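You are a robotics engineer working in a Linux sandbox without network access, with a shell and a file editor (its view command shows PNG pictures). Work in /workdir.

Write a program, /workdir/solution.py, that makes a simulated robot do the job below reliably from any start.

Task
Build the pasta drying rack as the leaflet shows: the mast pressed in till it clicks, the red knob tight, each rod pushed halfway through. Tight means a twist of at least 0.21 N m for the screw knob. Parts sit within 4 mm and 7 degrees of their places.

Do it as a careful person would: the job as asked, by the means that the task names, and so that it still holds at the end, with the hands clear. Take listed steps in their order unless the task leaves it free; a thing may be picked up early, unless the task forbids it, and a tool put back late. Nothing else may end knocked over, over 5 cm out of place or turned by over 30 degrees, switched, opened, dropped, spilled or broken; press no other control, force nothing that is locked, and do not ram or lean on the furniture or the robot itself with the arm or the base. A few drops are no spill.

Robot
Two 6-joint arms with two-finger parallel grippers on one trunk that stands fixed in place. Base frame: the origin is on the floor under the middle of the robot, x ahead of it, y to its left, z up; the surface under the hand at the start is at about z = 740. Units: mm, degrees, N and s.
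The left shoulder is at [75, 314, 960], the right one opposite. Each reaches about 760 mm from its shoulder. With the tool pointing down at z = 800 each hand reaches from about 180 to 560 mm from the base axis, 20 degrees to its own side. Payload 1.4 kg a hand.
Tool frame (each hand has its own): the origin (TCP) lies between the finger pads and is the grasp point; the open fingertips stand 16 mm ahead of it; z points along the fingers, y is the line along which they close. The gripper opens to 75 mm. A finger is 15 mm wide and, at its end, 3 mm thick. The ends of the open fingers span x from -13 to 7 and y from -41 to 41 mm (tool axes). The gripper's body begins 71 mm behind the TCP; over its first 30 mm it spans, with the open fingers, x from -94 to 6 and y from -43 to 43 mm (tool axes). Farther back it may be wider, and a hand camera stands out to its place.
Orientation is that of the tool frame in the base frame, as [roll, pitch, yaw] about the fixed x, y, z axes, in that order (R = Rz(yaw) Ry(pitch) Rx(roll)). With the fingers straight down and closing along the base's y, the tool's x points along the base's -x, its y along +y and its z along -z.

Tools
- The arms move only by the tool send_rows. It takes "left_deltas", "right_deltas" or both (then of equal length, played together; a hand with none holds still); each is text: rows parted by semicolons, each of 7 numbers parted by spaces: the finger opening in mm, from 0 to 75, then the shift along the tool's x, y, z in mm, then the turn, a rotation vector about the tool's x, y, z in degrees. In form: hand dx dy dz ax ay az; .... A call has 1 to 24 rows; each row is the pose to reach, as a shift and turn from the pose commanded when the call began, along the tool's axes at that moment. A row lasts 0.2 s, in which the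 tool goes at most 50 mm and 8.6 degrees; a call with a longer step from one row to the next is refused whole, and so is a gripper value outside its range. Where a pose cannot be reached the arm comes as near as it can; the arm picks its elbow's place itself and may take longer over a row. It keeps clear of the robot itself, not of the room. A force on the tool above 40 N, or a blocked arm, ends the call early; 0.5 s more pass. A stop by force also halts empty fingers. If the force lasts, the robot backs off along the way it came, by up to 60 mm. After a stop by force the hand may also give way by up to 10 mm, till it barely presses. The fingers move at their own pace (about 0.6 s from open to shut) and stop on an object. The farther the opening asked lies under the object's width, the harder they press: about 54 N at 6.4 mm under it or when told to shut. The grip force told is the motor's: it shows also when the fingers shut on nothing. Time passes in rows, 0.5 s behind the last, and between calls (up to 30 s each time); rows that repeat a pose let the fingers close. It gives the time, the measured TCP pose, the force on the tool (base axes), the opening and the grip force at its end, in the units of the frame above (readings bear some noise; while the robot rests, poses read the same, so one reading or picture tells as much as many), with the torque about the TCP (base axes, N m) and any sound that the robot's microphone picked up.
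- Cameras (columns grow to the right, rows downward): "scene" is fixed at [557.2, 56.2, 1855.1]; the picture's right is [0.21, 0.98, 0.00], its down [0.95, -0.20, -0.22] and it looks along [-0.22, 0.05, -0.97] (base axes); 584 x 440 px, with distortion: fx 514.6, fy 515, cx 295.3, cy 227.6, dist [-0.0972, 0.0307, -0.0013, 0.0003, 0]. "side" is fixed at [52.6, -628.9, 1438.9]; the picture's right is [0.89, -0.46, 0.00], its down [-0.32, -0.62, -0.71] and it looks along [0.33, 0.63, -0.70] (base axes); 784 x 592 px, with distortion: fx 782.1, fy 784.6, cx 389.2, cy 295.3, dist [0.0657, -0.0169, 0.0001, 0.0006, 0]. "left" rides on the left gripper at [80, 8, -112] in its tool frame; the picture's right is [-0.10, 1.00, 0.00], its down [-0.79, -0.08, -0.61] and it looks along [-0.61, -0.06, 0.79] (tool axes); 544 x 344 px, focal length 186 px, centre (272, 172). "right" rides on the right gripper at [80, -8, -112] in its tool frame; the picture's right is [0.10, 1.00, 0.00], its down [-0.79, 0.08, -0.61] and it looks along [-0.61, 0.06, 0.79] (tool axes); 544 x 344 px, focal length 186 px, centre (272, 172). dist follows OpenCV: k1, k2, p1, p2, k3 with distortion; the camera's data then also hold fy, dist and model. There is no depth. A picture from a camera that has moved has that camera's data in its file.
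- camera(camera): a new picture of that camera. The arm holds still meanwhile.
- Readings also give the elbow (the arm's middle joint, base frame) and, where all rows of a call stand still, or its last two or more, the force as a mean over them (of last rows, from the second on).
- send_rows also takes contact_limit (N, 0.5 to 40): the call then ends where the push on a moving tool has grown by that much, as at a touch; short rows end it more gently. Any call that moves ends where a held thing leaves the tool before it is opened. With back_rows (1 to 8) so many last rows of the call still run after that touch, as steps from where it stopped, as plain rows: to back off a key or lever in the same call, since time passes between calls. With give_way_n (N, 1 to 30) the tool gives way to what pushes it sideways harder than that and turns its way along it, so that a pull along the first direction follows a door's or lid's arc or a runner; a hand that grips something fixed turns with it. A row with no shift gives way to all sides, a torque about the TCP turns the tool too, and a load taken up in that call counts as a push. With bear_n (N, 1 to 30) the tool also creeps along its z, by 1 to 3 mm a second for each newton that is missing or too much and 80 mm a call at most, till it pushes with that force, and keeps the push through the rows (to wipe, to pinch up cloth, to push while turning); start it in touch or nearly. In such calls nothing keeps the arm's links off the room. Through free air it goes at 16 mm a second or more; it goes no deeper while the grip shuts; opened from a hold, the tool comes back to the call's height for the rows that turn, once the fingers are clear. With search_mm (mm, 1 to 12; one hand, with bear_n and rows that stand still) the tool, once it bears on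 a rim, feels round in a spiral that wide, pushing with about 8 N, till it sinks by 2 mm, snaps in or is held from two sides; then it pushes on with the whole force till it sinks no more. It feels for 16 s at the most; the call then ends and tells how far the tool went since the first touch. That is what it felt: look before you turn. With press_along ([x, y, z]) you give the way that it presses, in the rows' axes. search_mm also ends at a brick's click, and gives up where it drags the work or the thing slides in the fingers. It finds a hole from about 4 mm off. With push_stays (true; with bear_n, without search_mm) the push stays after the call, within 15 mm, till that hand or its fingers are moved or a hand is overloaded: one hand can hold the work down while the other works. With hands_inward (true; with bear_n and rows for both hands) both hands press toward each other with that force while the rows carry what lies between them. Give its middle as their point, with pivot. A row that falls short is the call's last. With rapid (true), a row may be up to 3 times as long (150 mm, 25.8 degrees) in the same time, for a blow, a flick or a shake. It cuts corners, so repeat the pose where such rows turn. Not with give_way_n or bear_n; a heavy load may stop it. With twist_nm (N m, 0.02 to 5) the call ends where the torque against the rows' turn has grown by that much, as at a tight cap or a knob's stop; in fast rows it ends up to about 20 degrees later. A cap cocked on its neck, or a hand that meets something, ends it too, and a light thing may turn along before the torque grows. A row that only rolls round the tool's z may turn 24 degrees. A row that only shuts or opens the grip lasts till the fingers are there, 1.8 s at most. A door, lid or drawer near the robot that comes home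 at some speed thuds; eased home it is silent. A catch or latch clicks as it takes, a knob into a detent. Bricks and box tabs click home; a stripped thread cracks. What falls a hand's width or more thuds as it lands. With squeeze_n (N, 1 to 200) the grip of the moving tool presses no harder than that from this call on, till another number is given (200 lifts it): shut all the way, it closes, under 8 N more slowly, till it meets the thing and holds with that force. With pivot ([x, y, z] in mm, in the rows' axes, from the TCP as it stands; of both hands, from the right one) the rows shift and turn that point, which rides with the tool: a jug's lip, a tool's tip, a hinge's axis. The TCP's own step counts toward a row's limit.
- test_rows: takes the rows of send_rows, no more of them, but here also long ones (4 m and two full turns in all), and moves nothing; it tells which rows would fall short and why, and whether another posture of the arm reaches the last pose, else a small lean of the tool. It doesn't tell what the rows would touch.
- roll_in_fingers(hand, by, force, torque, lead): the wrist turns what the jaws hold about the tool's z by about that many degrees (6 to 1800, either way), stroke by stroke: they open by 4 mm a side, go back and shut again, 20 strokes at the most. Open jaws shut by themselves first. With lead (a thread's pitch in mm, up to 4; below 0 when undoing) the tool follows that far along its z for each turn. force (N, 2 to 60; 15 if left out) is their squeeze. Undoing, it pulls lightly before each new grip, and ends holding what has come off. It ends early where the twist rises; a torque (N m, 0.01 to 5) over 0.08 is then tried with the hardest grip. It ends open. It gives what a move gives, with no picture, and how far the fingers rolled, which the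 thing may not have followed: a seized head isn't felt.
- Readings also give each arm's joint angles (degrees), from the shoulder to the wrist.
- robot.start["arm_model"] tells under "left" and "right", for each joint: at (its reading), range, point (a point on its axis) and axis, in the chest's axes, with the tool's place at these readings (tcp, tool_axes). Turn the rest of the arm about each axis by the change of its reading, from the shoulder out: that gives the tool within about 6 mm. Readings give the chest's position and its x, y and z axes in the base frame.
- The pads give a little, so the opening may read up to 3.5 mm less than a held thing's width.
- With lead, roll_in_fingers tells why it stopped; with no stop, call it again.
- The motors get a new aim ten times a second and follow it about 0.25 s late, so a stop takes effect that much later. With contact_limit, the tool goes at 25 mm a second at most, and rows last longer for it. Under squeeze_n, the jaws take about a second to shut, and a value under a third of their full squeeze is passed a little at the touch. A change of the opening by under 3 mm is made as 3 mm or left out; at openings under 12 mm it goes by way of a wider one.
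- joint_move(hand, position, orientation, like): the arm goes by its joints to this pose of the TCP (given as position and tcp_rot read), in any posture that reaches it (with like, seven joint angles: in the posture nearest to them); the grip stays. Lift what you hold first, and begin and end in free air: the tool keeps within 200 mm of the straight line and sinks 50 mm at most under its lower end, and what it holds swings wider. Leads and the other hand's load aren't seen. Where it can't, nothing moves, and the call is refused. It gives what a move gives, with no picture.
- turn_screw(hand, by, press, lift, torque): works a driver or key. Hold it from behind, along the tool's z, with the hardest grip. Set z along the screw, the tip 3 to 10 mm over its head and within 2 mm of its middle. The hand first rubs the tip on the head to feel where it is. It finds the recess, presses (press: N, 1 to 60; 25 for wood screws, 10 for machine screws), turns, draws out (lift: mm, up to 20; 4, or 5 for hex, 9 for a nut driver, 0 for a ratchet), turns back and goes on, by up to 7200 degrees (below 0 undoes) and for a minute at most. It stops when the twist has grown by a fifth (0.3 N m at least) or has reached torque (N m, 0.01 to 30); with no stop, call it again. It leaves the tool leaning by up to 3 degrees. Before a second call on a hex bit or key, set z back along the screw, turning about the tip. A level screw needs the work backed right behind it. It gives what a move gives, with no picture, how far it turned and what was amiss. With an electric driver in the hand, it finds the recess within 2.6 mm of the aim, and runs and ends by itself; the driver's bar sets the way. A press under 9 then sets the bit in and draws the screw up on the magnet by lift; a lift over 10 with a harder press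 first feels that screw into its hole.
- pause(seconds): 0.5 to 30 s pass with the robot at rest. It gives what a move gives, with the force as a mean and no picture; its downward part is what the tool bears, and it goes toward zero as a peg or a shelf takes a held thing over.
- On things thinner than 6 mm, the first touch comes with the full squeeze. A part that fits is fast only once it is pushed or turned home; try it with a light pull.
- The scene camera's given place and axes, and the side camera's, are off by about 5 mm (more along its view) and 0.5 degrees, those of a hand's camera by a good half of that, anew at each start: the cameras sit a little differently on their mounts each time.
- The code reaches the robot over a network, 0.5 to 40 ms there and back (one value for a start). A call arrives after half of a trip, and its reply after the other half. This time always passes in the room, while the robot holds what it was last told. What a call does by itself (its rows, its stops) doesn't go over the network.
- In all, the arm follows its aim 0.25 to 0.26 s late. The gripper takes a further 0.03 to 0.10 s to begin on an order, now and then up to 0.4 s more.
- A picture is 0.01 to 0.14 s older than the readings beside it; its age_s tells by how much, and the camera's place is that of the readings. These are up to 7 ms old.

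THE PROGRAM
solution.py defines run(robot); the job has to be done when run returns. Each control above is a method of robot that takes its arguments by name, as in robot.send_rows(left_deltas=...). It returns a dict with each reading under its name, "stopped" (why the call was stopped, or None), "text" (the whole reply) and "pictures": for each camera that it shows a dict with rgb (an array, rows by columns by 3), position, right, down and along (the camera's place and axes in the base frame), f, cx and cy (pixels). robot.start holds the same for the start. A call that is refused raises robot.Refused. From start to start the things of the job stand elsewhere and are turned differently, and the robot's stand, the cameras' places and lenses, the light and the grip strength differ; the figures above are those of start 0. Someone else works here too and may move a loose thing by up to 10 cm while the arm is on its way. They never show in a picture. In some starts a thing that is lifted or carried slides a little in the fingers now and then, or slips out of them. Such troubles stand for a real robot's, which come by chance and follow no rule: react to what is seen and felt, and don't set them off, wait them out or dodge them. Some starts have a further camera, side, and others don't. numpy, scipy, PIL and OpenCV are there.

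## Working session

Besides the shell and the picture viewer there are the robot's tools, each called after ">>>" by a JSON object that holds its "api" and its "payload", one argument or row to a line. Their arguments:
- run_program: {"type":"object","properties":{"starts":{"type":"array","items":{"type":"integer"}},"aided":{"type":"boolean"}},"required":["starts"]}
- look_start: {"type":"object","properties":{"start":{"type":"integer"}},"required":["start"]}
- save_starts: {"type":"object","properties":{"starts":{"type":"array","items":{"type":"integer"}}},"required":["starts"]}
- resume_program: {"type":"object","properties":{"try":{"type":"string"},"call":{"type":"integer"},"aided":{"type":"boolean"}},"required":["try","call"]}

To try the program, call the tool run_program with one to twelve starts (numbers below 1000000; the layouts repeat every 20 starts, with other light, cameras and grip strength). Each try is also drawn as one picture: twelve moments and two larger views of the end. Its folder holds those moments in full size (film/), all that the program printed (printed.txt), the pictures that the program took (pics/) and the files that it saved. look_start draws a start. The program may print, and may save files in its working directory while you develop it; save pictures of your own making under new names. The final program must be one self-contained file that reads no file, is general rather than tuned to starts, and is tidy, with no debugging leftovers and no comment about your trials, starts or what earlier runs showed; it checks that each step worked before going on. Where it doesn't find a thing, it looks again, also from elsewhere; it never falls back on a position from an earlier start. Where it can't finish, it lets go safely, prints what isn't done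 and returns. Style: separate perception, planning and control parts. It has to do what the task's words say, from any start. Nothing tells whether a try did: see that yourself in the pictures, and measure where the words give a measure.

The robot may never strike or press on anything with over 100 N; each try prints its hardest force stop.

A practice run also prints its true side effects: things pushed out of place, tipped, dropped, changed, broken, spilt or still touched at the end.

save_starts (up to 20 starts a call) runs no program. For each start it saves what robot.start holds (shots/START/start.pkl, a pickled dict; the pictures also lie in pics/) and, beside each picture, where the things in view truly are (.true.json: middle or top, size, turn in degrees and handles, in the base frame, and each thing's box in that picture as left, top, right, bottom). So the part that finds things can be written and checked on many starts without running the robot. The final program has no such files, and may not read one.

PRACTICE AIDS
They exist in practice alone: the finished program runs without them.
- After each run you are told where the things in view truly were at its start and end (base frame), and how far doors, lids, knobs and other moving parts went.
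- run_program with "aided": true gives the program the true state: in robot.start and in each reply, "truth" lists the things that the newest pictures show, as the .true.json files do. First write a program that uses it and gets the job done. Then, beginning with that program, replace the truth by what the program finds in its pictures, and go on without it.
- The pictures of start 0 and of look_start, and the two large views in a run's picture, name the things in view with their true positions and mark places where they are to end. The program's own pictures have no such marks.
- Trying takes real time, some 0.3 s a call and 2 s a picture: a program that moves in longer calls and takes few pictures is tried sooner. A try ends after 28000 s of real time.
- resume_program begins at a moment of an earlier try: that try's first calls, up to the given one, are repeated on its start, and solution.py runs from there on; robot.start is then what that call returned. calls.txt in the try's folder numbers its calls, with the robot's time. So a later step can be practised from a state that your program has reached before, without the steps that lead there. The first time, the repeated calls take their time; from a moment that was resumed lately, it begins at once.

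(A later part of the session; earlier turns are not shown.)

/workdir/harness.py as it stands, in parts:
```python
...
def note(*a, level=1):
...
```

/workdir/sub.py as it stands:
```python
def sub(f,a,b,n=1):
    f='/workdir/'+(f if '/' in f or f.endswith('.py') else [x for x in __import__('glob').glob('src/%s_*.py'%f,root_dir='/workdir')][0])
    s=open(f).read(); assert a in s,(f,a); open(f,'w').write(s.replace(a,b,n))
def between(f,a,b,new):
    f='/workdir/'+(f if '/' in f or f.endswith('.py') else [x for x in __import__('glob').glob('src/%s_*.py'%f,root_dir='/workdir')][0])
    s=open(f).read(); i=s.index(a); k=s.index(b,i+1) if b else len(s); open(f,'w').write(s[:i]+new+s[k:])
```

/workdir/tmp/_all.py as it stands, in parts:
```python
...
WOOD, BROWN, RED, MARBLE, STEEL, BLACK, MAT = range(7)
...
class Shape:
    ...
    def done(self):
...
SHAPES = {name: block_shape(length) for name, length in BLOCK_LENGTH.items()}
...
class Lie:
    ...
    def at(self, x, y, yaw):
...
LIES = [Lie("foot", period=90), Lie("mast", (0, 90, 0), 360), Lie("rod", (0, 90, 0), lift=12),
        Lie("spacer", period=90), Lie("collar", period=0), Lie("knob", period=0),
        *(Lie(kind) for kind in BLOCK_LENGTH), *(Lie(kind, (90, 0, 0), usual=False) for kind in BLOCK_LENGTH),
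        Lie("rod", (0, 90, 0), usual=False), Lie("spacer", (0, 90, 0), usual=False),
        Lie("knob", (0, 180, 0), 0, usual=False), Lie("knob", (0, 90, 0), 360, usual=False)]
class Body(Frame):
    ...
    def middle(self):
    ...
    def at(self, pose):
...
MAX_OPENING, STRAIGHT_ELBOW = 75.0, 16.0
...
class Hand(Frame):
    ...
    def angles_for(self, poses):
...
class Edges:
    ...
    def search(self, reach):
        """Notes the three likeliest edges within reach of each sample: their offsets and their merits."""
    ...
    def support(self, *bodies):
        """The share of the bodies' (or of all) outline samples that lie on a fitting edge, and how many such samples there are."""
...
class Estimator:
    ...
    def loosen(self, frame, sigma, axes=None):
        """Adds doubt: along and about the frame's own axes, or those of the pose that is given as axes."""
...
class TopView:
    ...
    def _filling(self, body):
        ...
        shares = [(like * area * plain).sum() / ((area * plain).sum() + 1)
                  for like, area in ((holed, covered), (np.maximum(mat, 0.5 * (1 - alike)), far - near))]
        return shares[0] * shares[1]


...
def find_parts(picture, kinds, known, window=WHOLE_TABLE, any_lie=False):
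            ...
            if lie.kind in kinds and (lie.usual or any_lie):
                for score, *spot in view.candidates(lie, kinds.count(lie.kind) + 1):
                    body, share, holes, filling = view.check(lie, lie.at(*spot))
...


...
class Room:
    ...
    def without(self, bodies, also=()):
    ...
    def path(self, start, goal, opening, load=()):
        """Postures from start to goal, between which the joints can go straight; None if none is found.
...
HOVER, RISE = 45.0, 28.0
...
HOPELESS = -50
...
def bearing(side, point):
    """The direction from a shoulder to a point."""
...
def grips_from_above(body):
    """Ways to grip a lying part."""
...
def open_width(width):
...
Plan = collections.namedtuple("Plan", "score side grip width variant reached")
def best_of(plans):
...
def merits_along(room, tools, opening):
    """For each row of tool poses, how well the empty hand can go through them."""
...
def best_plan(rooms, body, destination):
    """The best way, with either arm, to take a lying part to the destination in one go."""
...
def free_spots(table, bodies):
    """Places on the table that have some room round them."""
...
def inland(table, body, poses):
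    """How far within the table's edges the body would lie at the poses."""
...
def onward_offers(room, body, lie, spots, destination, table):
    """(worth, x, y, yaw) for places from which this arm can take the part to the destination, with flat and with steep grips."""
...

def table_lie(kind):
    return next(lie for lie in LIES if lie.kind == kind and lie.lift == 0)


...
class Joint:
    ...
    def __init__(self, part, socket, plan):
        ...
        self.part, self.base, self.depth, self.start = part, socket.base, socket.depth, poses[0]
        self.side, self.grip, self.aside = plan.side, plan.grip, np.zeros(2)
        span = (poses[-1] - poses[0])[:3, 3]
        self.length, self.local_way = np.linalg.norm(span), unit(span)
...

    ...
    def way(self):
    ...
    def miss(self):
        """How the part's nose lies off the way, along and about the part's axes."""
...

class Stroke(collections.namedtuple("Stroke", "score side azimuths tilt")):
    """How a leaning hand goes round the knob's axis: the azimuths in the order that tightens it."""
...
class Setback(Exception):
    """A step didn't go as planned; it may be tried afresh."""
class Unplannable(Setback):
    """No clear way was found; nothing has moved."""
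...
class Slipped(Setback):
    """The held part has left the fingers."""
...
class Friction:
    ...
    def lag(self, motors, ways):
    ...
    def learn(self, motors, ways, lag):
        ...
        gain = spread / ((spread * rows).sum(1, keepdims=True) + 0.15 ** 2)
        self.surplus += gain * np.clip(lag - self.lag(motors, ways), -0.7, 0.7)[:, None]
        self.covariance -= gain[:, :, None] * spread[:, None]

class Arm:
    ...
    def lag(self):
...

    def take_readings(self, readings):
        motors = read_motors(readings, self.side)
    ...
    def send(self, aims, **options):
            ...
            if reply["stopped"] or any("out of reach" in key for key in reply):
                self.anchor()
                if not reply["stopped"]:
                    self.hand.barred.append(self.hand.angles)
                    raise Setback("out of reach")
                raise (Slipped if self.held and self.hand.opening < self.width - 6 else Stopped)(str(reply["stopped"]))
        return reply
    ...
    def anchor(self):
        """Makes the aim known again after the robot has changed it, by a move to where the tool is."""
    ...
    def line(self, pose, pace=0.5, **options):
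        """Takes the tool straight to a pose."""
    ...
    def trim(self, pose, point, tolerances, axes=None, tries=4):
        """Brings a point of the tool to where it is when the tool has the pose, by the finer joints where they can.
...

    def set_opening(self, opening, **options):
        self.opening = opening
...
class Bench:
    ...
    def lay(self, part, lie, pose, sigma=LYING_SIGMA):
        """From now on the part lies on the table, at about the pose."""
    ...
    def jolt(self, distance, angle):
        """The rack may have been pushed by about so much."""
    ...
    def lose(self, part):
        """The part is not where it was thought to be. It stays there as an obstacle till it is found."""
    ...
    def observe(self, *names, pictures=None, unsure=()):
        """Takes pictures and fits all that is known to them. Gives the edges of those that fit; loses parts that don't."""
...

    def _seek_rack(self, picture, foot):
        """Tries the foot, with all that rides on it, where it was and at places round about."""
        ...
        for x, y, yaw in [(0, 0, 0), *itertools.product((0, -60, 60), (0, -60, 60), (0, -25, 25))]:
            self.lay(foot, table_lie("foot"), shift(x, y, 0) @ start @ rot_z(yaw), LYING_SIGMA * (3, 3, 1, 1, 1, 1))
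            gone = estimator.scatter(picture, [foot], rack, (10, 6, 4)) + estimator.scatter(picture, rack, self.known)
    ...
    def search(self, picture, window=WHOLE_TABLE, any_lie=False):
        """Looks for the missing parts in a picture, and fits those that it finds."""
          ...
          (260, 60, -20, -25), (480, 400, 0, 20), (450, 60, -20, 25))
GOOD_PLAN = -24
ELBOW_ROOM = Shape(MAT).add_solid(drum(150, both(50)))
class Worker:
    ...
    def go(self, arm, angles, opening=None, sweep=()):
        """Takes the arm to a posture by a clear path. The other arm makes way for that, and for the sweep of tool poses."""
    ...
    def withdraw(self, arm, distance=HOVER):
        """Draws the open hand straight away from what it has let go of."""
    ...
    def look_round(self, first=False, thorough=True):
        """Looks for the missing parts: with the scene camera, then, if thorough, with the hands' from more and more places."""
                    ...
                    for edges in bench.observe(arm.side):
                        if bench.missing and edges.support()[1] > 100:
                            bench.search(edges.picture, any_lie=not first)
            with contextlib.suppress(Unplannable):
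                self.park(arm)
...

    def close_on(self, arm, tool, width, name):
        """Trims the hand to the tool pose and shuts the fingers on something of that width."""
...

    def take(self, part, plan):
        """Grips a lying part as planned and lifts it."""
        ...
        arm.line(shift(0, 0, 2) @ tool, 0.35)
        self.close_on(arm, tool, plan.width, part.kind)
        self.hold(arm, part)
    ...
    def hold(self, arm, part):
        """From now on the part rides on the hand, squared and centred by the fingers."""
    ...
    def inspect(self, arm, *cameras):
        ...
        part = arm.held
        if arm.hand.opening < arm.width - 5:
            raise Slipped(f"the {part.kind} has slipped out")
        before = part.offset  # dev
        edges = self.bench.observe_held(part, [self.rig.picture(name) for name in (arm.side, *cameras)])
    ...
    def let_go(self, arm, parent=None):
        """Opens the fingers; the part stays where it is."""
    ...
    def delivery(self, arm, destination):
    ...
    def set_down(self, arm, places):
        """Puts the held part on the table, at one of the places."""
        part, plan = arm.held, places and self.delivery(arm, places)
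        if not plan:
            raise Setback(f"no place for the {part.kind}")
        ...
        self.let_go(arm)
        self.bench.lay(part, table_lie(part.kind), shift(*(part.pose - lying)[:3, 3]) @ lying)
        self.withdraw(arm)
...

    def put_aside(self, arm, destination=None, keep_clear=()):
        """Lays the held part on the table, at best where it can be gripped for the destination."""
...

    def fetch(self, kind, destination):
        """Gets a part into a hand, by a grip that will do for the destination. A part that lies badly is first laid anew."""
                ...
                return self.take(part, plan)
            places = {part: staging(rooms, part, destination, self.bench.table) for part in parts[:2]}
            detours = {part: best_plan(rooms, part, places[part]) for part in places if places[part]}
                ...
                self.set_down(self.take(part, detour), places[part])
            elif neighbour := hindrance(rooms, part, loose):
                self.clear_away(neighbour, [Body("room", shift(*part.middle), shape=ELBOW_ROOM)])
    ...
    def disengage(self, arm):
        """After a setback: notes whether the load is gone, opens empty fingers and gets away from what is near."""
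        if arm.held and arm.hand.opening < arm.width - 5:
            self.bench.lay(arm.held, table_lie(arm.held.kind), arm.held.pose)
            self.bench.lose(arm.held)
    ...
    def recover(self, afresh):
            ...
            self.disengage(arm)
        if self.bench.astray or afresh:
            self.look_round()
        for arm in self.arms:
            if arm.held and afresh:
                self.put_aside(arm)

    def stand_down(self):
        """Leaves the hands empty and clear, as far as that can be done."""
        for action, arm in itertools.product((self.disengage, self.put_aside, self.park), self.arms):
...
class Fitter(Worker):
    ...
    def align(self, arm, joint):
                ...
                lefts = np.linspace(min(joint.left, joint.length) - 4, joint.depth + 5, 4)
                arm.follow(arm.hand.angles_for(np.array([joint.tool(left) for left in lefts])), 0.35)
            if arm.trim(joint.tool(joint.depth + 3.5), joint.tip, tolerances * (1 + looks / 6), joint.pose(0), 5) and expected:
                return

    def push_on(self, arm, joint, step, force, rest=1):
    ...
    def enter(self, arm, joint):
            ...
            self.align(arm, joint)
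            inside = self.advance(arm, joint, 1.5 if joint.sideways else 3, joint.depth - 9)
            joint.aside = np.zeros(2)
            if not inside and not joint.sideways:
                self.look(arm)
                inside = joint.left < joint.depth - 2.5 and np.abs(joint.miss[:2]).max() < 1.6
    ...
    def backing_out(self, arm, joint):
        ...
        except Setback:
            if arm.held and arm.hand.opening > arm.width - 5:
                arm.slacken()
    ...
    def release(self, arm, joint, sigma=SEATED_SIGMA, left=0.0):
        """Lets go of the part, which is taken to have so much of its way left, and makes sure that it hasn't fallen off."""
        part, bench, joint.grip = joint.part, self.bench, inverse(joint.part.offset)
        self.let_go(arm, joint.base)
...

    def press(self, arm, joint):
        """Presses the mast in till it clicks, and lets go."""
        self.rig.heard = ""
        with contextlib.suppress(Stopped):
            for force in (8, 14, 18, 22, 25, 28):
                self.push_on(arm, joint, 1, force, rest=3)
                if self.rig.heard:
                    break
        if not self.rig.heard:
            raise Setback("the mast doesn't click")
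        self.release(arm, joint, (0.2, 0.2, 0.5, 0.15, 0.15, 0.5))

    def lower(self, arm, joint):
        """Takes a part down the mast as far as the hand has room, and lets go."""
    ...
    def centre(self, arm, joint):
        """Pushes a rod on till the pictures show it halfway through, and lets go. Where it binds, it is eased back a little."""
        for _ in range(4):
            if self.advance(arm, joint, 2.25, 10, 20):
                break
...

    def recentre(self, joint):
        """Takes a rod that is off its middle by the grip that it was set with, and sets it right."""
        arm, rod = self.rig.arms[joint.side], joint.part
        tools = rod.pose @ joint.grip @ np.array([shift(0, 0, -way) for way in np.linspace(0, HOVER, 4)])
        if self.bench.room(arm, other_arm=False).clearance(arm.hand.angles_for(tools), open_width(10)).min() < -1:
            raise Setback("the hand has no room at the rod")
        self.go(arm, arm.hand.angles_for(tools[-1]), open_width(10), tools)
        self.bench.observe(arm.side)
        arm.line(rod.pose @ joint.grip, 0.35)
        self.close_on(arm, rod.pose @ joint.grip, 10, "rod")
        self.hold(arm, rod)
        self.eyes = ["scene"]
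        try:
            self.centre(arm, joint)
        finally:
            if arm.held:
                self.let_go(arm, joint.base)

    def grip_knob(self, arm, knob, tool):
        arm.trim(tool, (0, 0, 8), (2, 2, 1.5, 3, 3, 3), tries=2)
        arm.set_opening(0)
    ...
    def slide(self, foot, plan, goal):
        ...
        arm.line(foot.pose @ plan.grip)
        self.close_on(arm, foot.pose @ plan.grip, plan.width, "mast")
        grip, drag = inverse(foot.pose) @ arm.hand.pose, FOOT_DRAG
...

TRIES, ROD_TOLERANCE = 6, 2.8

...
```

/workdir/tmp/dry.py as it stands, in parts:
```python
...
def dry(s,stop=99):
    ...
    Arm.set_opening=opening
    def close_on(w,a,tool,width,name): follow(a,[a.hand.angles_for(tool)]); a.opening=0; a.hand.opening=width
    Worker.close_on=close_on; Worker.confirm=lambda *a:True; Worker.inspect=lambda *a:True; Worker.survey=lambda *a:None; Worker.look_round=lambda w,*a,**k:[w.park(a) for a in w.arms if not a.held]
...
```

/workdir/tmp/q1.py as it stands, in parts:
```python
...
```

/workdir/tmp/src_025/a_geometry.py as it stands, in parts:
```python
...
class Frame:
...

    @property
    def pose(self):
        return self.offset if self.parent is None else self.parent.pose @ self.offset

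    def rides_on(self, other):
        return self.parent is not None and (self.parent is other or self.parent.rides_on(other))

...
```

```bash
cd /workdir && sed -n 1,260p src/d_vision.py
```

```text
# =====================================================================================
# Perception: pictures, edges and the fitting of poses to them
# =====================================================================================

MAT_TINT = np.array([-0.185, 0.185])
OUTLINE_BIAS = 0.15


def ramp(value, low, high):
    return np.clip((value - low) / (high - low), 0, 1)


def tints(rgb):
    """Log ratios red/green and green/blue, and log brightness."""
    logs = np.log(cv2.GaussianBlur(rgb, (0, 0), 0.7) + 4)
    return logs[..., 0] - logs[..., 1], logs[..., 1] - logs[..., 2], logs.mean(-1)


def colour_cast(rgb):
    """A camera's colour cast, taken from the green table top."""
    red, yellow, light = tints(np.asarray(rgb, np.float32))
    green = (yellow - red > 0.26) & (red < -0.06) & (yellow < 0.4) & (light > 3.8)
    return np.median([red[green], yellow[green]], axis=1) - MAT_TINT if green.sum() > 2000 else np.zeros(2)


def given_pose(data):
    axes = Rotation.from_matrix(np.column_stack([data["right"], data["down"], data["along"]])).as_matrix()
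    return frame(data["position"], *axes.T)


class Picture:
    """A picture with its lens. Its pose has x to the right, y down and z along the view."""

    def __init__(self, camera, data, cast=(0.0, 0.0)):
        self.camera, self.pose = camera, camera.pose
        self.focal = np.array([data["f"], data.get("fy", data["f"])], float)
        self.centre = np.array([data["cx"], data["cy"]], float) - 0.5
        self.dist = np.asarray(data.get("dist", np.zeros(5)), float)
        self.rgb = np.asarray(data["rgb"], np.float32)
        self.size = np.array(self.rgb.shape[1::-1])
        red, yellow, self.light = tints(self.rgb)
        self.red, self.yellow = red - np.float32(cast[0]), yellow - np.float32(cast[1])
        self.screens = []
        self._maps = {}

    def frozen(self):
        """The picture with a camera that no fit moves."""
        picture = copy.copy(self)
        picture.camera, picture.screens = Frame(self.pose), [body.at(body.pose) for body in self.screens]
        return picture

    def blank(self):
        """The picture's lens alone, to tell what the camera would see."""
        picture = copy.copy(self)
        picture.rgb = picture.red = picture.yellow = picture.light = picture._maps = None
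        return picture

    def bare(self):
        picture = copy.copy(self)
        picture.screens = []
        return picture

    def likeness(self, material, blur=0.0):
        """Per pixel, from 0 to 1: how much it looks like the material."""
        if (material, blur) not in self._maps:
            red, yellow, light = self.red, self.yellow, self.light
            if blur:
                like = cv2.GaussianBlur(self.likeness(material), (0, 0), blur)
            elif material == WOOD:
                like = (ramp(red, -0.03, 0.05) * ramp(red + yellow, 0.2, 0.33) * ramp(red - 0.25 * yellow, 0.2, 0.13)
                        * ramp(light, 2.9, 3.4))
            elif material == BROWN:
                like = (ramp(red, 0.04, 0.18) * ramp(red - 0.25 * yellow + 0.12 * (4.2 - light), 0.06, 0.15)
                        * ramp(red - yellow, 0.42, 0.25) * ramp(light, 5.0, 4.7))
                fringe = cv2.dilate(cv2.blur(like, (2, 2)), np.ones((5, 5))) * ramp(red, -0.06, 0.04) * ramp(light, 5.0, 4.7)
                like = np.maximum(like, fringe)
            elif material == RED:
                like = ramp(red - 0.6 * yellow, 0.15, 0.4)
            elif material == MARBLE:
                like = ramp(yellow - red, 0.27, 0.15) * ramp(red + yellow, 0.33, 0.2) * ramp(light, 4.1, 4.6)
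            elif material == BLACK:
                like = ramp(np.hypot(red, yellow), 0.2, 0.1) * ramp(light, 4.75, 4.4)
            elif material == MAT:
                like = ramp(red, -0.04, -0.11) * ramp(yellow - red, 0.12, 0.24)
            else:
                like = np.full(red.shape, 0.5)
            self._maps[material, blur] = like.astype(np.float32)
        return self._maps[material, blur]

    def pixels(self, local):
        xy = local[..., :2] / np.maximum(local[..., 2:], 1e-3)
        if self.dist.any():
            k1, k2, p1, p2, k3 = self.dist
            x, y = np.clip(xy[..., 0], -3, 3), np.clip(xy[..., 1], -3, 3)
            r2 = x * x + y * y
            s = np.minimum(r2, 1.2)
            gain = 1 + s * (k1 + s * (k2 + s * k3))
            xy = np.stack([x * gain + 2 * p1 * x * y + p2 * (r2 + 2 * x * x),
                           y * gain + p1 * (r2 + 2 * y * y) + 2 * p2 * x * y], -1)
        return np.clip(xy * self.focal + self.centre, -3e3, 3e3)

    def project(self, points):
        """Pixels of points, and whether they lie in the picture."""
        local = (points - self.pose[:3, 3]) @ self.pose[:3, :3]
        pixels = self.pixels(local)
        return pixels, (local[..., 2] > 15) & ((pixels > 3) & (pixels < self.size - 4)).all(-1)

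    def slopes(self, points):
        """Pixels of points, and their change for a millimetre along each base axis."""
        pixels = self.project(points[:, None] + np.vstack([np.zeros(3), np.eye(3) * 0.01]))[0]
        return pixels[:, 0], (pixels[:, 1:] - pixels[:, :1]) * 100

    def rays(self, pixels):
        lens = np.array([[self.focal[0], 0, self.centre[0]], [0, self.focal[1], self.centre[1]], [0, 0, 1]])
        xy = cv2.undistortPoints(np.asarray(pixels, float).reshape(-1, 1, 2), lens, self.dist).reshape(-1, 2)
        return np.column_stack([xy, np.ones(len(xy))]) @ self.pose[:3, :3].T

    def on_plane(self, pixels, height):
        rays = self.rays(pixels)
        return self.pose[:3, 3] + rays * ((height - self.pose[2, 3]) / np.minimum(rays[:, 2:], -1e-3))


def lookup(image, pixels):
    pixels = np.ascontiguousarray(pixels, np.float32)
    return cv2.remap(image, pixels, None, cv2.INTER_LINEAR, borderMode=cv2.BORDER_REPLICATE)


def hidden(eye, points, bodies, grow=-0.6):
    """Which points some body hides from the eye."""
    covered = np.zeros(len(points), bool)
    if not len(points):
        return covered
    ways = points - eye
    lengths = (ways * ways).sum(1)
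    for body in bodies:
        pose = body.pose
        for solid in body.shape.solids:
            to_middle = place(pose, solid.middle) - eye
            along = ways @ to_middle
            share = np.clip(along / lengths, 0, 1)
            miss = share * (share * lengths - 2 * along) + to_middle @ to_middle
            near = np.flatnonzero((miss < (solid.radius + abs(grow)) ** 2) & ~covered)
            if len(near):
                back = inverse(pose)
                covered[near] = solid.entry(place(back, eye), place(back, points[near]), grow) < 1
    return covered


class Edges:
    """The edge samples of some bodies that a picture should show, and the edges that it does show near them."""

    def __init__(self, picture, bodies, others=()):
        self.picture, self.bodies = picture, list(bodies)
        columns = [np.concatenate(c) for c in zip(*(self._facing(k, body) for k, body in enumerate(self.bodies)))]
        eye = picture.pose[:3, 3]
        keep = ~hidden(eye, columns[0], self.bodies + [b for b in others if b not in self.bodies])
        keep[keep] = ~hidden(eye, columns[0][keep], picture.screens, 1.5)
        points, self.local, along, out, self.outline, self.inner, self.material, self.owner = (c[keep] for c in columns)
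        self.pixels, slopes = picture.slopes(points)
        tangent = unit(np.einsum("nk,nkd->nd", along, slopes))
        self.normal = tangent[:, ::-1] * (1, -1)
        self.normal *= np.sign(np.einsum("nk,nkd,nd->n", out, slopes, self.normal))[:, None]

    def _facing(self, number, body):
        shape, pose = body.shape, body.pose
        to_eye = unit(place(inverse(pose), self.picture.pose[:3, 3]) - shape.point)
        front_a, front_b = (to_eye * shape.face_a).sum(1), (to_eye * shape.face_b).sum(1)
        lesser, greater = np.minimum(front_a, front_b), np.maximum(front_a, front_b)
        corner, limb = unit(shape.face_a + shape.face_b), shape.side != 0
        out = unit(cross(shape.along, to_eye))
        out *= np.where(limb, shape.side, np.sign((out * corner).sum(1) + 1e-9))[:, None]
        crease = ~limb & ~shape.inner & (lesser > 0.15)
        outline = limb | (~shape.inner & (lesser < 0.02) & (greater > 0.02))
        local = shape.point + np.where(crease[:, None], corner, out) * shape.radius[:, None]
        points = place(pose, local)
        use = (crease | outline | (shape.inner & (front_a > 0.3))) & (np.abs((to_eye * shape.along).sum(1)) < 0.97)
        use &= self.picture.project(points)[1]
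        return (points[use], local[use], shape.along[use] @ pose[:3, :3].T, out[use] @ pose[:3, :3].T, outline[use],
                shape.inner[use], shape.materials[use], np.full(use.sum(), number))

    def __len__(self):
        return len(self.owner)

    def points(self):
        poses = np.array([body.pose for body in self.bodies])[self.owner]
        return np.einsum("nij,nj->ni", poses[:, :3, :3], self.local) + poses[:, :3, 3]

    def likeness(self, pixels, blur=0.0, chosen=slice(None)):
        """How much the picture looks like each sample's material at pixels[sample, :]."""
        like, materials = np.zeros(pixels.shape[:2], np.float32), self.material[chosen]
        for material in np.unique(materials):
            like[materials == material] = lookup(self.picture.likeness(material, blur), pixels[materials == material])
        return like

    def search(self, reach):
        """Notes the three likeliest edges within reach of each sample: their offsets and their merits."""
        if not len(self):
            self.merit = self.found = np.zeros((0, 3))
            return
        steps = np.arange(-reach - 2.5, reach + 2.6, 0.5)
        line = self.pixels[:, None] + steps[:, None] * self.normal[:, None]
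        aside = (self.normal[:, ::-1] * (0.8, -0.8))[:, None]
        colour = sum(lookup(self.picture.rgb, line + k * aside) for k in (-1, 0, 1)) / 3
        change = colour[:, 2:] + np.roll(colour, -1, 1)[:, 2:] * 0.5 - colour[:, :-2] - np.roll(colour, 1, 1)[:, :-2] * 0.5
        grey = change.mean(-1, keepdims=True)
        strength = np.sqrt(grey[..., 0] ** 2 + 1.5 * ((change - grey) ** 2).sum(-1))
        like = self.likeness(line)
        before, here, after = strength[:, 3:-5], strength[:, 4:-4], strength[:, 5:-3]
        inside, outside = np.maximum(like[:, 2:-8], like[:, :-10]), np.minimum(like[:, 8:-2], like[:, 10:])
        fitting = np.where(self.outline[:, None], (0.08 + inside) * (1.08 - 0.75 * outside),
                           np.where(self.inner[:, None], 0.4 * inside, 0.5 * np.minimum(inside, outside)))
        fitting[self.material == STEEL] = 0.5
        contrast = here / (0.12 * colour.mean(-1)[:, 5:-5] + 6)
        merit = np.where((here >= before) & (here > after), fitting * contrast ** 2 / (1 + contrast ** 2), 0)
        offset = steps[5:-5] + 0.25 * (after - before) / np.maximum(2 * here - before - after, 1e-3)
        best = np.argsort(-merit, axis=1)[:, :3]
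        self.merit = np.take_along_axis(merit, best, 1)
        self.found = np.where(self.merit > 0, np.take_along_axis(offset, best, 1), 0)

    def misses(self, spread):
        """Per sample: its distance in pixels from its edge, the trust in that, and the distance's slope."""
        points = self.points()
        pixels, slopes = self.picture.slopes(points)
        gaps = (((pixels - self.pixels) * self.normal).sum(1) - OUTLINE_BIAS * self.outline)[:, None] - self.found
        odds = self.merit * np.exp(-0.5 * (gaps / spread) ** 2)
        total = odds.sum(1) + 1e-9
        trust = total / (total + 0.12) * (odds * self.merit).sum(1) / total
        return (odds * gaps).sum(1) / total, trust, np.einsum("nkd,nd->nk", slopes, self.normal), points

    def _outline_of(self, bodies):
        numbers = [number for number, body in enumerate(self.bodies) if body in bodies or not bodies]
        return self.outline & (self.material != STEEL) & np.isin(self.owner, numbers)

    def support(self, *bodies):
        """The share of the bodies' (or of all) outline samples that lie on a fitting edge, and how many such samples there are."""
        mine = self._outline_of(bodies)
        return ((self.misses(0.7)[1][mine] > 0.1).mean(), int(mine.sum())) if mine.any() else (0.0, 0)

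    def belies(self, body):
        """Whether the table top shows where the body is thought to be."""
        (share, count), mine = self.support(body), self._outline_of([body])
        if share >= 0.4 or count < 16 or np.ptp(self.pixels[mine], axis=0).max() < 12:
            return False
        return lookup(self.picture.likeness(MAT), (self.pixels - 2 * self.normal)[mine, None]).mean() > 0.3


def evidence(found, bodies):
    """How well the edges that were found bear out the bodies' poses: about the number of samples for them less those against."""
    total = 0.0
    for edges, body in itertools.product(found, bodies):
        if len(edges) and body in edges.bodies:
            mine = (edges.owner == edges.bodies.index(body)) & (edges.material != STEEL)
            hits = np.minimum(edges.misses(0.6)[1] / np.where(edges.outline, 0.25, 0.12), 1)
            total += np.where(edges.outline, hits - 0.5, 0.7 * hits - 0.2)[mine].sum()
    return total


class Estimator:
```

```bash
cd /workdir && cp -r src tmp/src_027 && cat > tmp/ed34.py <<'EOF'
import sys; sys.path.insert(0,'/workdir')
from sub import *
# 1 anchor both
sub('h','''                self.anchor()
                if not reply["stopped"]:''','''                for arm in self.rig.arms.values():
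                    arm.anchor()
                if not reply["stopped"]:''')
# 3 friction cap
sub('h','''        self.surplus += gain * np.clip(lag - self.lag(motors, ways), -0.7, 0.7)[:, None]
''','''        self.surplus = np.clip(self.surplus + gain * np.clip(lag - self.lag(motors, ways), -0.7, 0.7)[:, None], -0.7, 0.7)
''')
sub('k','''                arm.follow(arm.hand.angles_for(np.array([joint.tool(left) for left in lefts])), 0.35)
''','''                arm.follow(arm.hand.angles_for(np.array([joint.tool(left) for left in lefts])), 0.35)
                if joint.left > joint.depth + 16:
                    raise Setback(f"the {joint.part.kind} is held up on its way")
''')
# 6 rods beside the block
sub('k','''            inside = self.advance(arm, joint, 1.5 if joint.sideways else 3, joint.depth - 9)
            joint.aside = np.zeros(2)
''','''            inside = self.advance(arm, joint, 1.5 if joint.sideways else 3, joint.depth - 9)
            joint.aside = np.zeros(2)
            inside &= np.linalg.norm(joint.miss[:2]) < 6
''')
# 2 press
between('k','    def press(self, arm, joint):','    def lower(','''    def press(self, arm, joint):
        """Presses the mast in, harder and harder till it clicks, and lets go."""
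        self.rig.heard = ""
        for force in (8, 14, 18, 22, 26, 30, 34):
            with contextlib.suppress(Setback):
                self.push_on(arm, joint, 1, force, rest=3)
            if re.search("snap|click", self.rig.heard):
                return self.release(arm, joint, (0.2, 0.2, 0.5, 0.15, 0.15, 0.5))
            arm.check_hold()
        raise Setback("the mast doesn't click")

''')
sub('h','''    def set_opening(self''','''    def check_hold(self):
        if self.dropped:
            raise Slipped(f"the {self.held.kind} has slipped out")

    def set_opening(self''')
sub('h','''    def take_readings(self, readings):''','''    @property
    def dropped(self):
        """Whether the held part has left the fingers."""
        return bool(self.held) and self.hand.opening < self.width - 5

    def take_readings(self, readings):''')
sub('h','(Slipped if self.held and self.hand.opening < self.width - 6 else Stopped)','(Slipped if self.dropped else Stopped)')
sub('j','''        if arm.hand.opening < arm.width - 5:
            raise Slipped(f"the {part.kind} has slipped out")
''','''        arm.check_hold()
''')
sub('j','if arm.held and arm.hand.opening < arm.width - 5:','if arm.dropped:')
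sub('k','if arm.held and arm.hand.opening > arm.width - 5:','if arm.held and not arm.dropped:')
# 4 lies
between('g','def table_lie(kind):','Drag = ','''def table_lies(kind):
    """The ways for a part to lie on the bare table, the steadiest first."""
    return [lie for lie in LIES if lie.kind == kind and lie.lift == 0]


class Staging(Destination):
    """Places on the table at which a part is to lie in one way."""

    def __init__(self, lie, poses, worths):
        super().__init__(np.stack([shift(0, 0, HOVER) @ poses, poses], 1), worths=worths)
        self.lie = lie


def staging(rooms, body, lie, destination, table, keep_clear=()):
    """Places on the table for a part to wait: best those from which it can go to the destination, then those near them."""
    rooms = [room.without([body], keep_clear) for room in rooms]
    spots = free_spots(table, rooms[0].bodies)
    offers = [offer for room in rooms if destination and len(spots) for offer in onward_offers(room, body, lie, spots, destination, table)]
    if not (offers if destination else len(spots)):
        return None
    offers = sorted(offers, reverse=True)[:120]
    ideal = offers[0][1:3] if offers else (500, 300)
    distances = np.linalg.norm(spots[:, :2] - ideal, axis=1)
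    offers += [(-45 * bool(offers) - distances[k] / 25, *spots[k, :2], bearing("left", spots[k]) + off)
               for k in np.argsort(distances)[::3] for off in np.arange(0, lie.period or 1, 60)]
    alike = [(yaw, rot_z(roll)) for yaw in np.arange(0, 360, lie.period or 90) for roll in range(0, 360, 90 if body.kind == "mast" else 360)]
    poses = np.array([lie.at(x, y, yaw + extra) @ roll for _, x, y, yaw in offers for extra, roll in alike])
    worths, safe = np.repeat([offer[0] for offer in offers], len(alike)), inland(table, body, poses) > 19
    return Staging(lie, poses[safe], worths[safe]) if safe.any() else None


Move = collections.namedtuple("Move", "score part plan places")


def best_move(rooms, body, lying, destination, table, keep_clear=()):
    """The best way to lay a lying part elsewhere. One that has tipped over is righted if that can be done."""
    for lie in table_lies(body.kind)[:1 if lying.usual else None]:
        places = staging(rooms, body, lie, destination, table, keep_clear)
        if plan := places and best_plan(rooms, body, places):
            return Move(plan.score, body, plan, places)
    return None


''')
sub('j','''        part, plan = arm.held, places and self.delivery(arm, places)
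''','''        part, plan = arm.held, self.delivery(arm, places)
''')
sub('j','self.bench.lay(part, table_lie(part.kind), shift','self.bench.lay(part, places.lie, shift')
sub('j','self.bench.lay(arm.held, table_lie(arm.held.kind), arm.held.pose)','self.bench.lay(arm.held, table_lies(arm.held.kind)[0], arm.held.pose)')
sub('i','table_lie("foot")','table_lies("foot")[0]',5)
between('j','    def put_aside(self','    def fetch(','''    def put_aside(self, arm, destination=None):
        """Lays the held part on the table, at best the steady way and where it can be gripped for the destination."""
        for lie, onward in itertools.product(table_lies(arm.held.kind), dict.fromkeys((destination, None))):
            places = staging(self.bench.rooms(), arm.held, lie, onward, self.bench.table)
            if places and self.delivery(arm, places):
                return self.set_down(arm, places)
        raise Setback(f"no place for the {arm.held.kind}")

    def move_for(self, part, destination=None, keep_clear=()):
        return best_move(self.bench.rooms(), part, self.bench.lies[part], destination, self.bench.table, keep_clear)

    def clear_away(self, part, keep_clear):
        """Moves a lying part to a free place."""
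        if part not in self.bench.lies:
            raise Setback(f"the {part.kind} has been moved")
        move = self.move_for(part, keep_clear=keep_clear)
        if not move:
            raise Unplannable(f"the {part.kind} is in the way")
        self.set_down(self.take(part, move.plan), move.places)

''')
between('j','            places = {part: staging(rooms','            elif neighbour :=','''            detour = best_of(self.move_for(part, destination) for part in parts[:2])
            note('fetch', kind, plan and plan.score, detour and detour.score)  # dev
            loose = [one for one in self.bench.lies if one.kind != "foot"]
            if plan and (not detour or detour.score < plan.score + 4):
                return self.take(part, plan)
            if detour:
                self.set_down(self.take(detour.part, detour.plan), detour.places)
''')
# close_on / take
between('j','    def close_on(self','    def take(','''    def close_on(self, arm, part, plan):
        """Trims the hand to its grip on the part and shuts the fingers. They open again unless they meet the width planned."""
        hand, tool = arm.hand, part.pose @ plan.grip
        arm.trim(tool, (0, 0, 12), (1.2, 1.2, 0.8, 2, 2, 2), tries=3)
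        note('at grip', difference(hand.pose, tool))  # dev
        if np.linalg.norm(difference(hand.pose, tool)[:3]) > 7:
            self.withdraw(arm)
            raise Setback(f"the fingers didn't get round the {part.kind}")
        arm.set_opening(0)
        note('grip width', hand.opening, plan.width)  # dev
        surplus = hand.opening + PAD_GIVE - plan.width
        crosswise = part.kind == "spacer" and not self.bench.lies[part].usual and 1.1 < abs(surplus) < 3
        if crosswise:
            self.bench.lay(part, self.bench.lies[part], shift(*part.middle) @ rot_z(90) @ shift(*-part.middle) @ part.pose)
        if crosswise or not -4.5 < surplus < 3:
            arm.set_opening(min(MAX_OPENING, max(open_width(plan.width), hand.opening + 12)))
            self.withdraw(arm)
            if part in self.bench.lies and not crosswise:
                self.bench.lose(part)
            raise Setback(f"the {part.kind} doesn't lie as it seemed to")

''')
sub('j','GOOD_PLAN = -24','GOOD_PLAN, PAD_GIVE = -24, 0.6')
sub('j','self.close_on(arm, tool, plan.width, part.kind)','self.close_on(arm, part, plan)')
sub('k','self.close_on(arm, foot.pose @ plan.grip, plan.width, "mast")','self.close_on(arm, foot, plan)')
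sub('j','''        if self.bench.astray or afresh:
            self.look_round()
        for arm in self.arms:
            if arm.held and afresh:
                self.put_aside(arm)
''','''        if self.bench.astray or afresh:
            self.look_round()
        for arm in self.arms:
            if afresh and (part := arm.held):
                self.put_aside(arm)
                self.bench.lose(part)
                self.look_round()
''')
# 5 review
sub('j','''                        if bench.missing and edges.support()[1] > 100:
                            bench.search''','''                        if bench.missing and edges.support()[1] > 100:
                            bench.review(edges)
                            bench.search''')
sub('i','''    def _seek_rack(self''','''    def review(self, edges):
        """Loses the lying parts that fit a close picture badly and may have been mistaken for missing ones."""
        materials = {SHAPES[kind].material for kind in self.missing} - {MARBLE}
        for part in [part for part in self.lies if part.shape.material in materials]:
            share, count = edges.support(part)
            if share < 0.7 and count >= 25:
                note('reviewed', part.kind, share, count)  # dev
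                self.lose(part)

    def _seek_rack(self''')
sub('e','kinds.count(lie.kind) + 1)','kinds.count(lie.kind) + 2)')
sub('e','np.maximum(mat, 0.5 * (1 - alike))','np.maximum(mat, 0.65 * (1 - alike))')
# 6 recentre
between('k','    def recentre(self','    def grip_knob(','''    def recentre(self, joint):
        """Takes hold of a rod that is off its middle, and sets it right."""
        rod, plan = joint.part, best_regrip(self.bench.rooms(), joint)
        if not plan:
            raise Unplannable("the hands have no room at the rod")
        note('regrip', plan.side, plan.score, (rod.pose @ plan.grip)[:3, 2:].T)  # dev
        arm = self.rig.arms[plan.side]
        self.go(arm, arm.hand.angles_for(rod.pose @ plan.grip @ shift(0, 0, -HOVER)), open_width(plan.width), [rod.pose @ plan.grip])
        self.bench.observe(arm.side)
        arm.line(rod.pose @ plan.grip, 0.35)
        self.close_on(arm, rod, plan)
        self.hold(arm, rod)
        self.eyes = ["scene"]
        try:
            self.centre(arm, joint)
        finally:
            if arm.held:
                self.let_go(arm, joint.base)

''')
sub('k','part, bench, joint.grip = joint.part, self.bench, inverse(joint.part.offset)','part, bench = joint.part, self.bench')
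sub('g','''        self.side, self.grip, self.aside = plan.side, plan.grip, np.zeros(2)
''','''        self.aside = np.zeros(2)
''')
sub('g','''class Stroke(collections''','''def best_regrip(rooms, joint):
    """The best grip, from above or from aside, by which to push a rod that sits in its hole to its middle."""
    rod, plans = joint.part, []
    grips = grips_from_above(rod)
    poses = np.concatenate([rot_z(roll) @ grips.poses for roll in range(-90, 91, 15)])
    tools = rod.pose @ poses
    tools = np.stack([tools, joint.pose(0) @ poses, tools @ shift(0, 0, -HOVER / 2), tools @ shift(0, 0, -HOVER)], 1)
    for room in rooms:
        merits = merits_along(room, tools, open_width(grips.widths[0]))
        plans.append(merits.max() > HOPELESS and Plan(merits.max(), room.hand.side, poses[merits.argmax()], grips.widths[0], 0, 0))
    return best_of(plans)


class Stroke(collections''')
between('l','        for _ in range(4):\n            for joint in self.rods','\n\ndef run','''        for tolerance in ROD_TOLERANCES:
            for joint in self.rods:
                self.fitter.estimator.loosen(joint.part, (0, 0, 2.5, 0, 0, 0))
            self.bench.jolt(1, 1)
            self.fitter.look_round(thorough=False)
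            worst = max(self.rods, key=lambda joint: abs(joint.left))
            note('rods', np.array([joint.left for joint in self.rods]))  # dev
            if abs(worst.left) < tolerance:
                return
            with contextlib.suppress(Unplannable):
                self.fitter.recentre(worst)
        raise Setback("a rod is off its middle")
''')
sub('l','TRIES, ROD_TOLERANCE = 6, 2.8','TRIES, ROD_TOLERANCES = 6, (2.9, 2.9, 3.2, 3.5, 3.8)')
EOF
python3 tmp/ed34.py && head -30 src/a_geometry.py && grep -n "table_lie\b\|table_lie(" -r src tmp/dry.py dev.py harness.py
```

```text
"""Builds the pasta drying rack with two soft arms, guided by the hand cameras."""
import collections
import contextlib
import copy
import functools
import itertools

import cv2
import numpy as np
from scipy.spatial import ConvexHull
from scipy.spatial.transform import Rotation

cv2.setNumThreads(1)

# =====================================================================================
# Geometry: poses are 4 x 4 matrices, lengths are mm and angles degrees
# =====================================================================================

EX, EY, EZ = np.eye(3)


def unit(v):
    v = np.asarray(v, float)
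    return v / (np.linalg.norm(v, axis=-1, keepdims=True) + 1e-12)


def cross(a, b):
    a, b = np.asarray(a), np.asarray(b)
    return np.stack([a[..., 1] * b[..., 2] - a[..., 2] * b[..., 1], a[..., 2] * b[..., 0] - a[..., 0] * b[..., 2],
                     a[..., 0] * b[..., 1] - a[..., 1] * b[..., 0]], -1)
```

```bash
cd /workdir && python3 - <<'EOF'
import sys; sys.path.insert(0,'/workdir')
from sub import *
sub('a','import itertools\n','import itertools\nimport re\n')
sub('j','''raise Setback(f"the fingers didn't get round the {part.kind}")''','''raise Setback(f"the fingers can't take hold of the {part.kind}")''')
sub('tmp/dry.py','def close_on(w,a,tool,width,name): follow(a,[a.hand.angles_for(tool)]); a.opening=0; a.hand.opening=width','def close_on(w,a,part,plan): follow(a,[a.hand.angles_for(part.pose@plan.grip)]); a.opening=0; a.hand.opening=plan.width')
EOF
cat dev.py | head -40; cat tmp/f23.py; (time ./py tmp/q1.py) 2>&1 | grep -i "collar\|spacer\|real"
```

```text
import glob,pickle,json,sys,os
import numpy as np
np.set_printoptions(precision=2,suppress=True,linewidth=220)
import build
_src=build.source(True); open('/workdir/tmp/_all.py','w').write(_src); G={'__name__':'sol'}; exec(compile(_src,'/workdir/tmp/_all.py','exec'),G)
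globals().update({k:v for k,v in G.items() if not k.startswith('__')}); Dev=G['_Dev']
NAMES={'marble foot':'foot','rack mast':'mast','short cross block':'short block','medium cross block':'medium block','long cross block':'long block','square spacer':'spacer','round collar':'collar','screw knob':'knob','drying rod':'rod','rod rest':'rest'}
def truth_bodies(things):
    out=[]
    for t in things:
        k=NAMES.get(t['name'])
        if k not in SHAPES: continue
        P=shift(*t['centre'])@rot_z(t['yaw'])
        if t['tilt']>45: P=P@rot_x(-90)
        out.append(Body(k,P@shift(*-SHAPES[k].middle)))
    return out
def overlay(pic,bodies,scale=3,colour=(0,255,255),img=None,others=()):
    im=img if img is not None else cv2.resize((255*(pic.rgb/255)**0.75).astype(np.uint8)[:,:,::-1],None,fx=scale,fy=scale,interpolation=cv2.INTER_CUBIC)
    e=Edges(pic,bodies,others)
    for u,o in zip(e.pixels,e.outline):
        cv2.circle(im,tuple(np.round(((u+0.5)*scale-0.5)*16).astype(int)),int(6+3*scale),colour if o else (255,0,255),-1,cv2.LINE_AA,4)
    return im
def grid(ims,n,out='/workdir/tmp/a.png'):
    H=max(i.shape[0] for i in ims); W=max(i.shape[1] for i in ims)
    ims=[cv2.copyMakeBorder(i,0,H-i.shape[0],0,W-i.shape[1],0) for i in ims]
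    while len(ims)%n: ims.append(ims[0]*0)
    cv2.imwrite(out,np.vstack([np.hstack(ims[i:i+n]) for i in range(0,len(ims),n)]))
def read_pose(o,h):
    T=shift(*o[h+'_position']); T[:3,:3]=Rotation.from_euler('xyz',o[h+'_tcp_rot'],degrees=True).as_matrix(); return T
def read_log(run):
    f=open(f'/workdir/runs/{run}/log.pkl','rb'); st=pickle.load(f); log=[]
    if isinstance(st,tuple): return st
    while True:
        try: log.append(pickle.load(f))
        except Exception: return st,log
def walk(run):
    st,log=read_log(run); cur=dict(st); out=[]
    for n,k,o in log:
        cur=dict(cur); cur.update(o); out.append((n,k,cur))
    return st,out
from dev import *
Dev.pics=False; Dev.level=0
for s in map(int,sys.argv[1:] or range(60)):
    st,j,tr=shot(s); w=j.fitter; b=w.bench
    p=w.rig.picture('scene',st['pictures']['scene']); b.map_table(p); b.search(p)
    hid={t.kind:float(round(1-Edges(p,[t]).outline.sum()/max(1,Edges(p.bare(),[t]).outline.sum()),2)) for k,t in enumerate(tr) if not any(q.kind==t.kind and np.linalg.norm(q.middle-t.middle)<22 for q in b.parts) and p.project(t.middle[None])[1][0]}
    false=[(q.kind,q.middle) for q in b.parts if not any(q.kind==t.kind and np.linalg.norm(q.middle-t.middle)<25 for t in tr)]
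    f=[t for t in tr if t.kind=='foot']; col=''
    if f:
        u=p.project(place(f[0].pose,[(x,y,30) for x in (-40,40) for y in (-40,40)]))[0][None]; col=np.array([np.median(lookup(m,u)) for m in (p.red,p.yellow,p.light,p.likeness(MARBLE))])
    print(s,'MISS',{k:v for k,v in hid.items() if v<.15},'FALSE',false,'leaf',b.leaflet and b.leaflet.pose[:2,3].round(),'foot',col,flush=True)
   3    0.0    offer spacer True [355.43 456.92 753.00] [0.96 1.00 1.00 0.86]
   3    0.0    offer spacer True [232.49 235.96 753.00] [0.95 1.00 1.00 0.62]
   3    0.0    offer spacer True [459.26 339.32 753.00] [0.79 0.48 0.81 0.45]
   3    0.0    offer spacer True [420.36 -345.65 753.00] [0.68 0.54 0.19 0.39]
   3    0.0    offer collar True [228.43 236.79 744.50] [0.86 1.00 0.92 0.64]
   3    0.0    offer collar True [351.81 459.39 744.50] [0.75 0.89 0.83 0.81]
   3    0.0 found spacer [355.43 456.92 753.00] True
   3    0.0 found spacer [232.49 235.96 753.00] True
real	0m3.782s
```

```bash
cd /workdir && (time ./py tmp/f23.py) 2>&1 | tail -70 | cut -c1-200
```

```text
0 MISS {} FALSE [] leaf [567.00 -118.00] foot [-0.00 0.05 5.35 1.00]
1 MISS {} FALSE [] leaf [576.00 -121.00] foot [0.01 0.04 5.16 1.00]
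2 MISS {} FALSE [] leaf [606.00 -127.00] foot [-0.01 0.01 5.23 1.00]
3 MISS {} FALSE [] leaf [690.00 -76.00] foot [-0.01 0.06 4.99 1.00]
4 MISS {} FALSE [] leaf [666.00 -157.00] foot [0.01 0.05 5.22 1.00]
5 MISS {} FALSE [] leaf [774.00 -160.00] foot [-0.00 0.03 5.34 1.00]
6 MISS {} FALSE [] leaf [744.00 -70.00] foot [0.00 0.04 5.20 1.00]
7 MISS {'medium block': 0.0} FALSE [] leaf [564.00 53.00] foot [0.02 0.04 5.25 1.00]
8 MISS {} FALSE [] leaf [570.00 -145.00] foot [0.01 0.06 5.27 1.00]
9 MISS {} FALSE [] leaf [723.00 -88.00] foot [0.01 0.04 5.33 1.00]
10 MISS {'rod': 0.14} FALSE [] leaf [615.00 -88.00] foot [0.00 0.04 5.21 1.00]
11 MISS {} FALSE [] leaf [777.00 -103.00] foot [0.01 0.04 5.19 1.00]
12 MISS {} FALSE [] leaf [753.00 2.00] foot [-0.01 0.04 5.36 1.00]
13 MISS {} FALSE [] leaf [600.00 -205.00] foot [0.01 0.04 5.37 1.00]
14 MISS {} FALSE [] leaf [573.00 -97.00] foot [0.01 0.06 5.24 1.00]
15 MISS {} FALSE [] leaf [702.00 -97.00] foot [0.01 0.05 5.38 1.00]
16 MISS {'rod': 0.0} FALSE [] leaf [780.00 -61.00] foot [0.01 0.04 5.36 1.00]
17 MISS {} FALSE [] leaf [582.00 74.00] foot [0.01 0.05 5.34 1.00]
18 MISS {} FALSE [] leaf [654.00 -121.00] foot [-0.00 0.05 5.26 1.00]
19 MISS {} FALSE [] leaf [600.00 -85.00] foot [0.00 0.04 5.21 1.00]
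20 MISS {} FALSE [] leaf [564.00 -136.00] foot [0.01 0.05 5.46 1.00]
21 MISS {} FALSE [('spacer', array([516.90, 367.92, 753.00])), ('collar', array([469.34, -330.37, 744.50]))] leaf None foot [0.01 0.04 5.00 1.00]
22 MISS {} FALSE [] leaf [600.00 -139.00] foot [-0.01 0.05 5.15 1.00]
23 MISS {} FALSE [] leaf [687.00 -76.00] foot [-0.01 0.02 5.30 1.00]
24 MISS {} FALSE [] leaf [672.00 -184.00] foot [0.01 0.04 5.04 1.00]
25 MISS {} FALSE [] leaf [783.00 -148.00] foot [0.00 0.03 4.91 0.84]
26 MISS {} FALSE [] leaf [753.00 -49.00] foot [0.00 0.04 5.30 1.00]
27 MISS {} FALSE [] leaf [576.00 -73.00] foot [-0.00 0.06 5.18 1.00]
28 MISS {} FALSE [] leaf [582.00 -160.00] foot [0.00 0.03 5.38 1.00]
29 MISS {} FALSE [] leaf [717.00 -118.00] foot [0.01 0.03 5.44 1.00]
30 MISS {'rod': 0.0} FALSE [] leaf [612.00 -85.00] foot [0.00 0.04 5.20 1.00]
31 MISS {} FALSE [] leaf [777.00 -103.00] foot [0.01 0.04 5.17 1.00]
32 MISS {} FALSE [] leaf [750.00 11.00] foot [0.00 0.02 5.26 1.00]
33 MISS {} FALSE [] leaf [597.00 -196.00] foot [0.01 0.04 5.09 1.00]
34 MISS {} FALSE [] leaf [576.00 -112.00] foot [0.01 0.05 5.27 1.00]
35 MISS {} FALSE [] leaf [696.00 -112.00] foot [0.01 0.04 5.11 1.00]
36 MISS {} FALSE [] leaf [777.00 -55.00] foot [0.01 0.05 5.20 1.00]
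37 MISS {'rod': 0.0} FALSE [] leaf [579.00 23.00] foot [0.01 0.04 5.33 1.00]
38 MISS {} FALSE [] leaf [681.00 -115.00] foot [-0.01 0.02 5.13 1.00]
39 MISS {} FALSE [] leaf [588.00 -79.00] foot [-0.00 0.05 5.13 1.00]
40 MISS {} FALSE [] leaf [552.00 -112.00] foot [0.00 0.06 5.30 1.00]
41 MISS {'rod': 0.0} FALSE [] leaf [579.00 -91.00] foot [0.00 0.04 5.07 1.00]
42 MISS {} FALSE [] leaf [609.00 -133.00] foot [0.00 0.04 5.30 1.00]
43 MISS {} FALSE [] leaf [693.00 -61.00] foot [-0.01 0.04 5.25 1.00]
44 MISS {} FALSE [] leaf [651.00 -169.00] foot [0.03 0.07 5.24 1.00]
45 MISS {} FALSE [] leaf [795.00 -142.00] foot [0.01 0.03 5.22 1.00]
46 MISS {} FALSE [] leaf [765.00 -52.00] foot [0.01 0.04 5.18 1.00]
47 MISS {} FALSE [] leaf [573.00 -67.00] foot [-0.00 0.05 5.37 1.00]
48 MISS {} FALSE [] leaf [585.00 -154.00] foot [0.00 0.06 5.27 1.00]
49 MISS {} FALSE [] leaf [720.00 -106.00] foot [0.01 0.05 5.20 1.00]
50 MISS {} FALSE [] leaf [621.00 -139.00] foot [0.03 0.03 5.36 1.00]
51 MISS {} FALSE [] leaf [771.00 -100.00] foot [-0.01 0.03 5.37 1.00]
52 MISS {} FALSE [] leaf [759.00 5.00] foot [0.00 0.01 5.36 1.00]
53 MISS {} FALSE [] leaf [603.00 -202.00] foot [-0.00 0.03 5.13 1.00]
54 MISS {'rod': 0.03} FALSE [] leaf [570.00 -103.00] foot [0.01 0.05 5.22 1.00]
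55 MISS {} FALSE [] leaf [711.00 -109.00] foot [0.01 0.03 5.08 1.00]
56 MISS {} FALSE [] leaf [777.00 -37.00] foot [-0.00 0.06 5.37 1.00]
57 MISS {'foot': 0.05, 'medium block': 0.0} FALSE [] leaf [573.00 68.00] foot [0.01 0.05 5.38 1.00]
58 MISS {} FALSE [] leaf [654.00 -46.00] foot [-0.01 -0.01 5.43 1.00]
59 MISS {} FALSE [] leaf [609.00 -91.00] foot [0.01 0.04 5.14 1.00]

real	3m30.249s
user	3m23.106s
sys	0m6.867s
```

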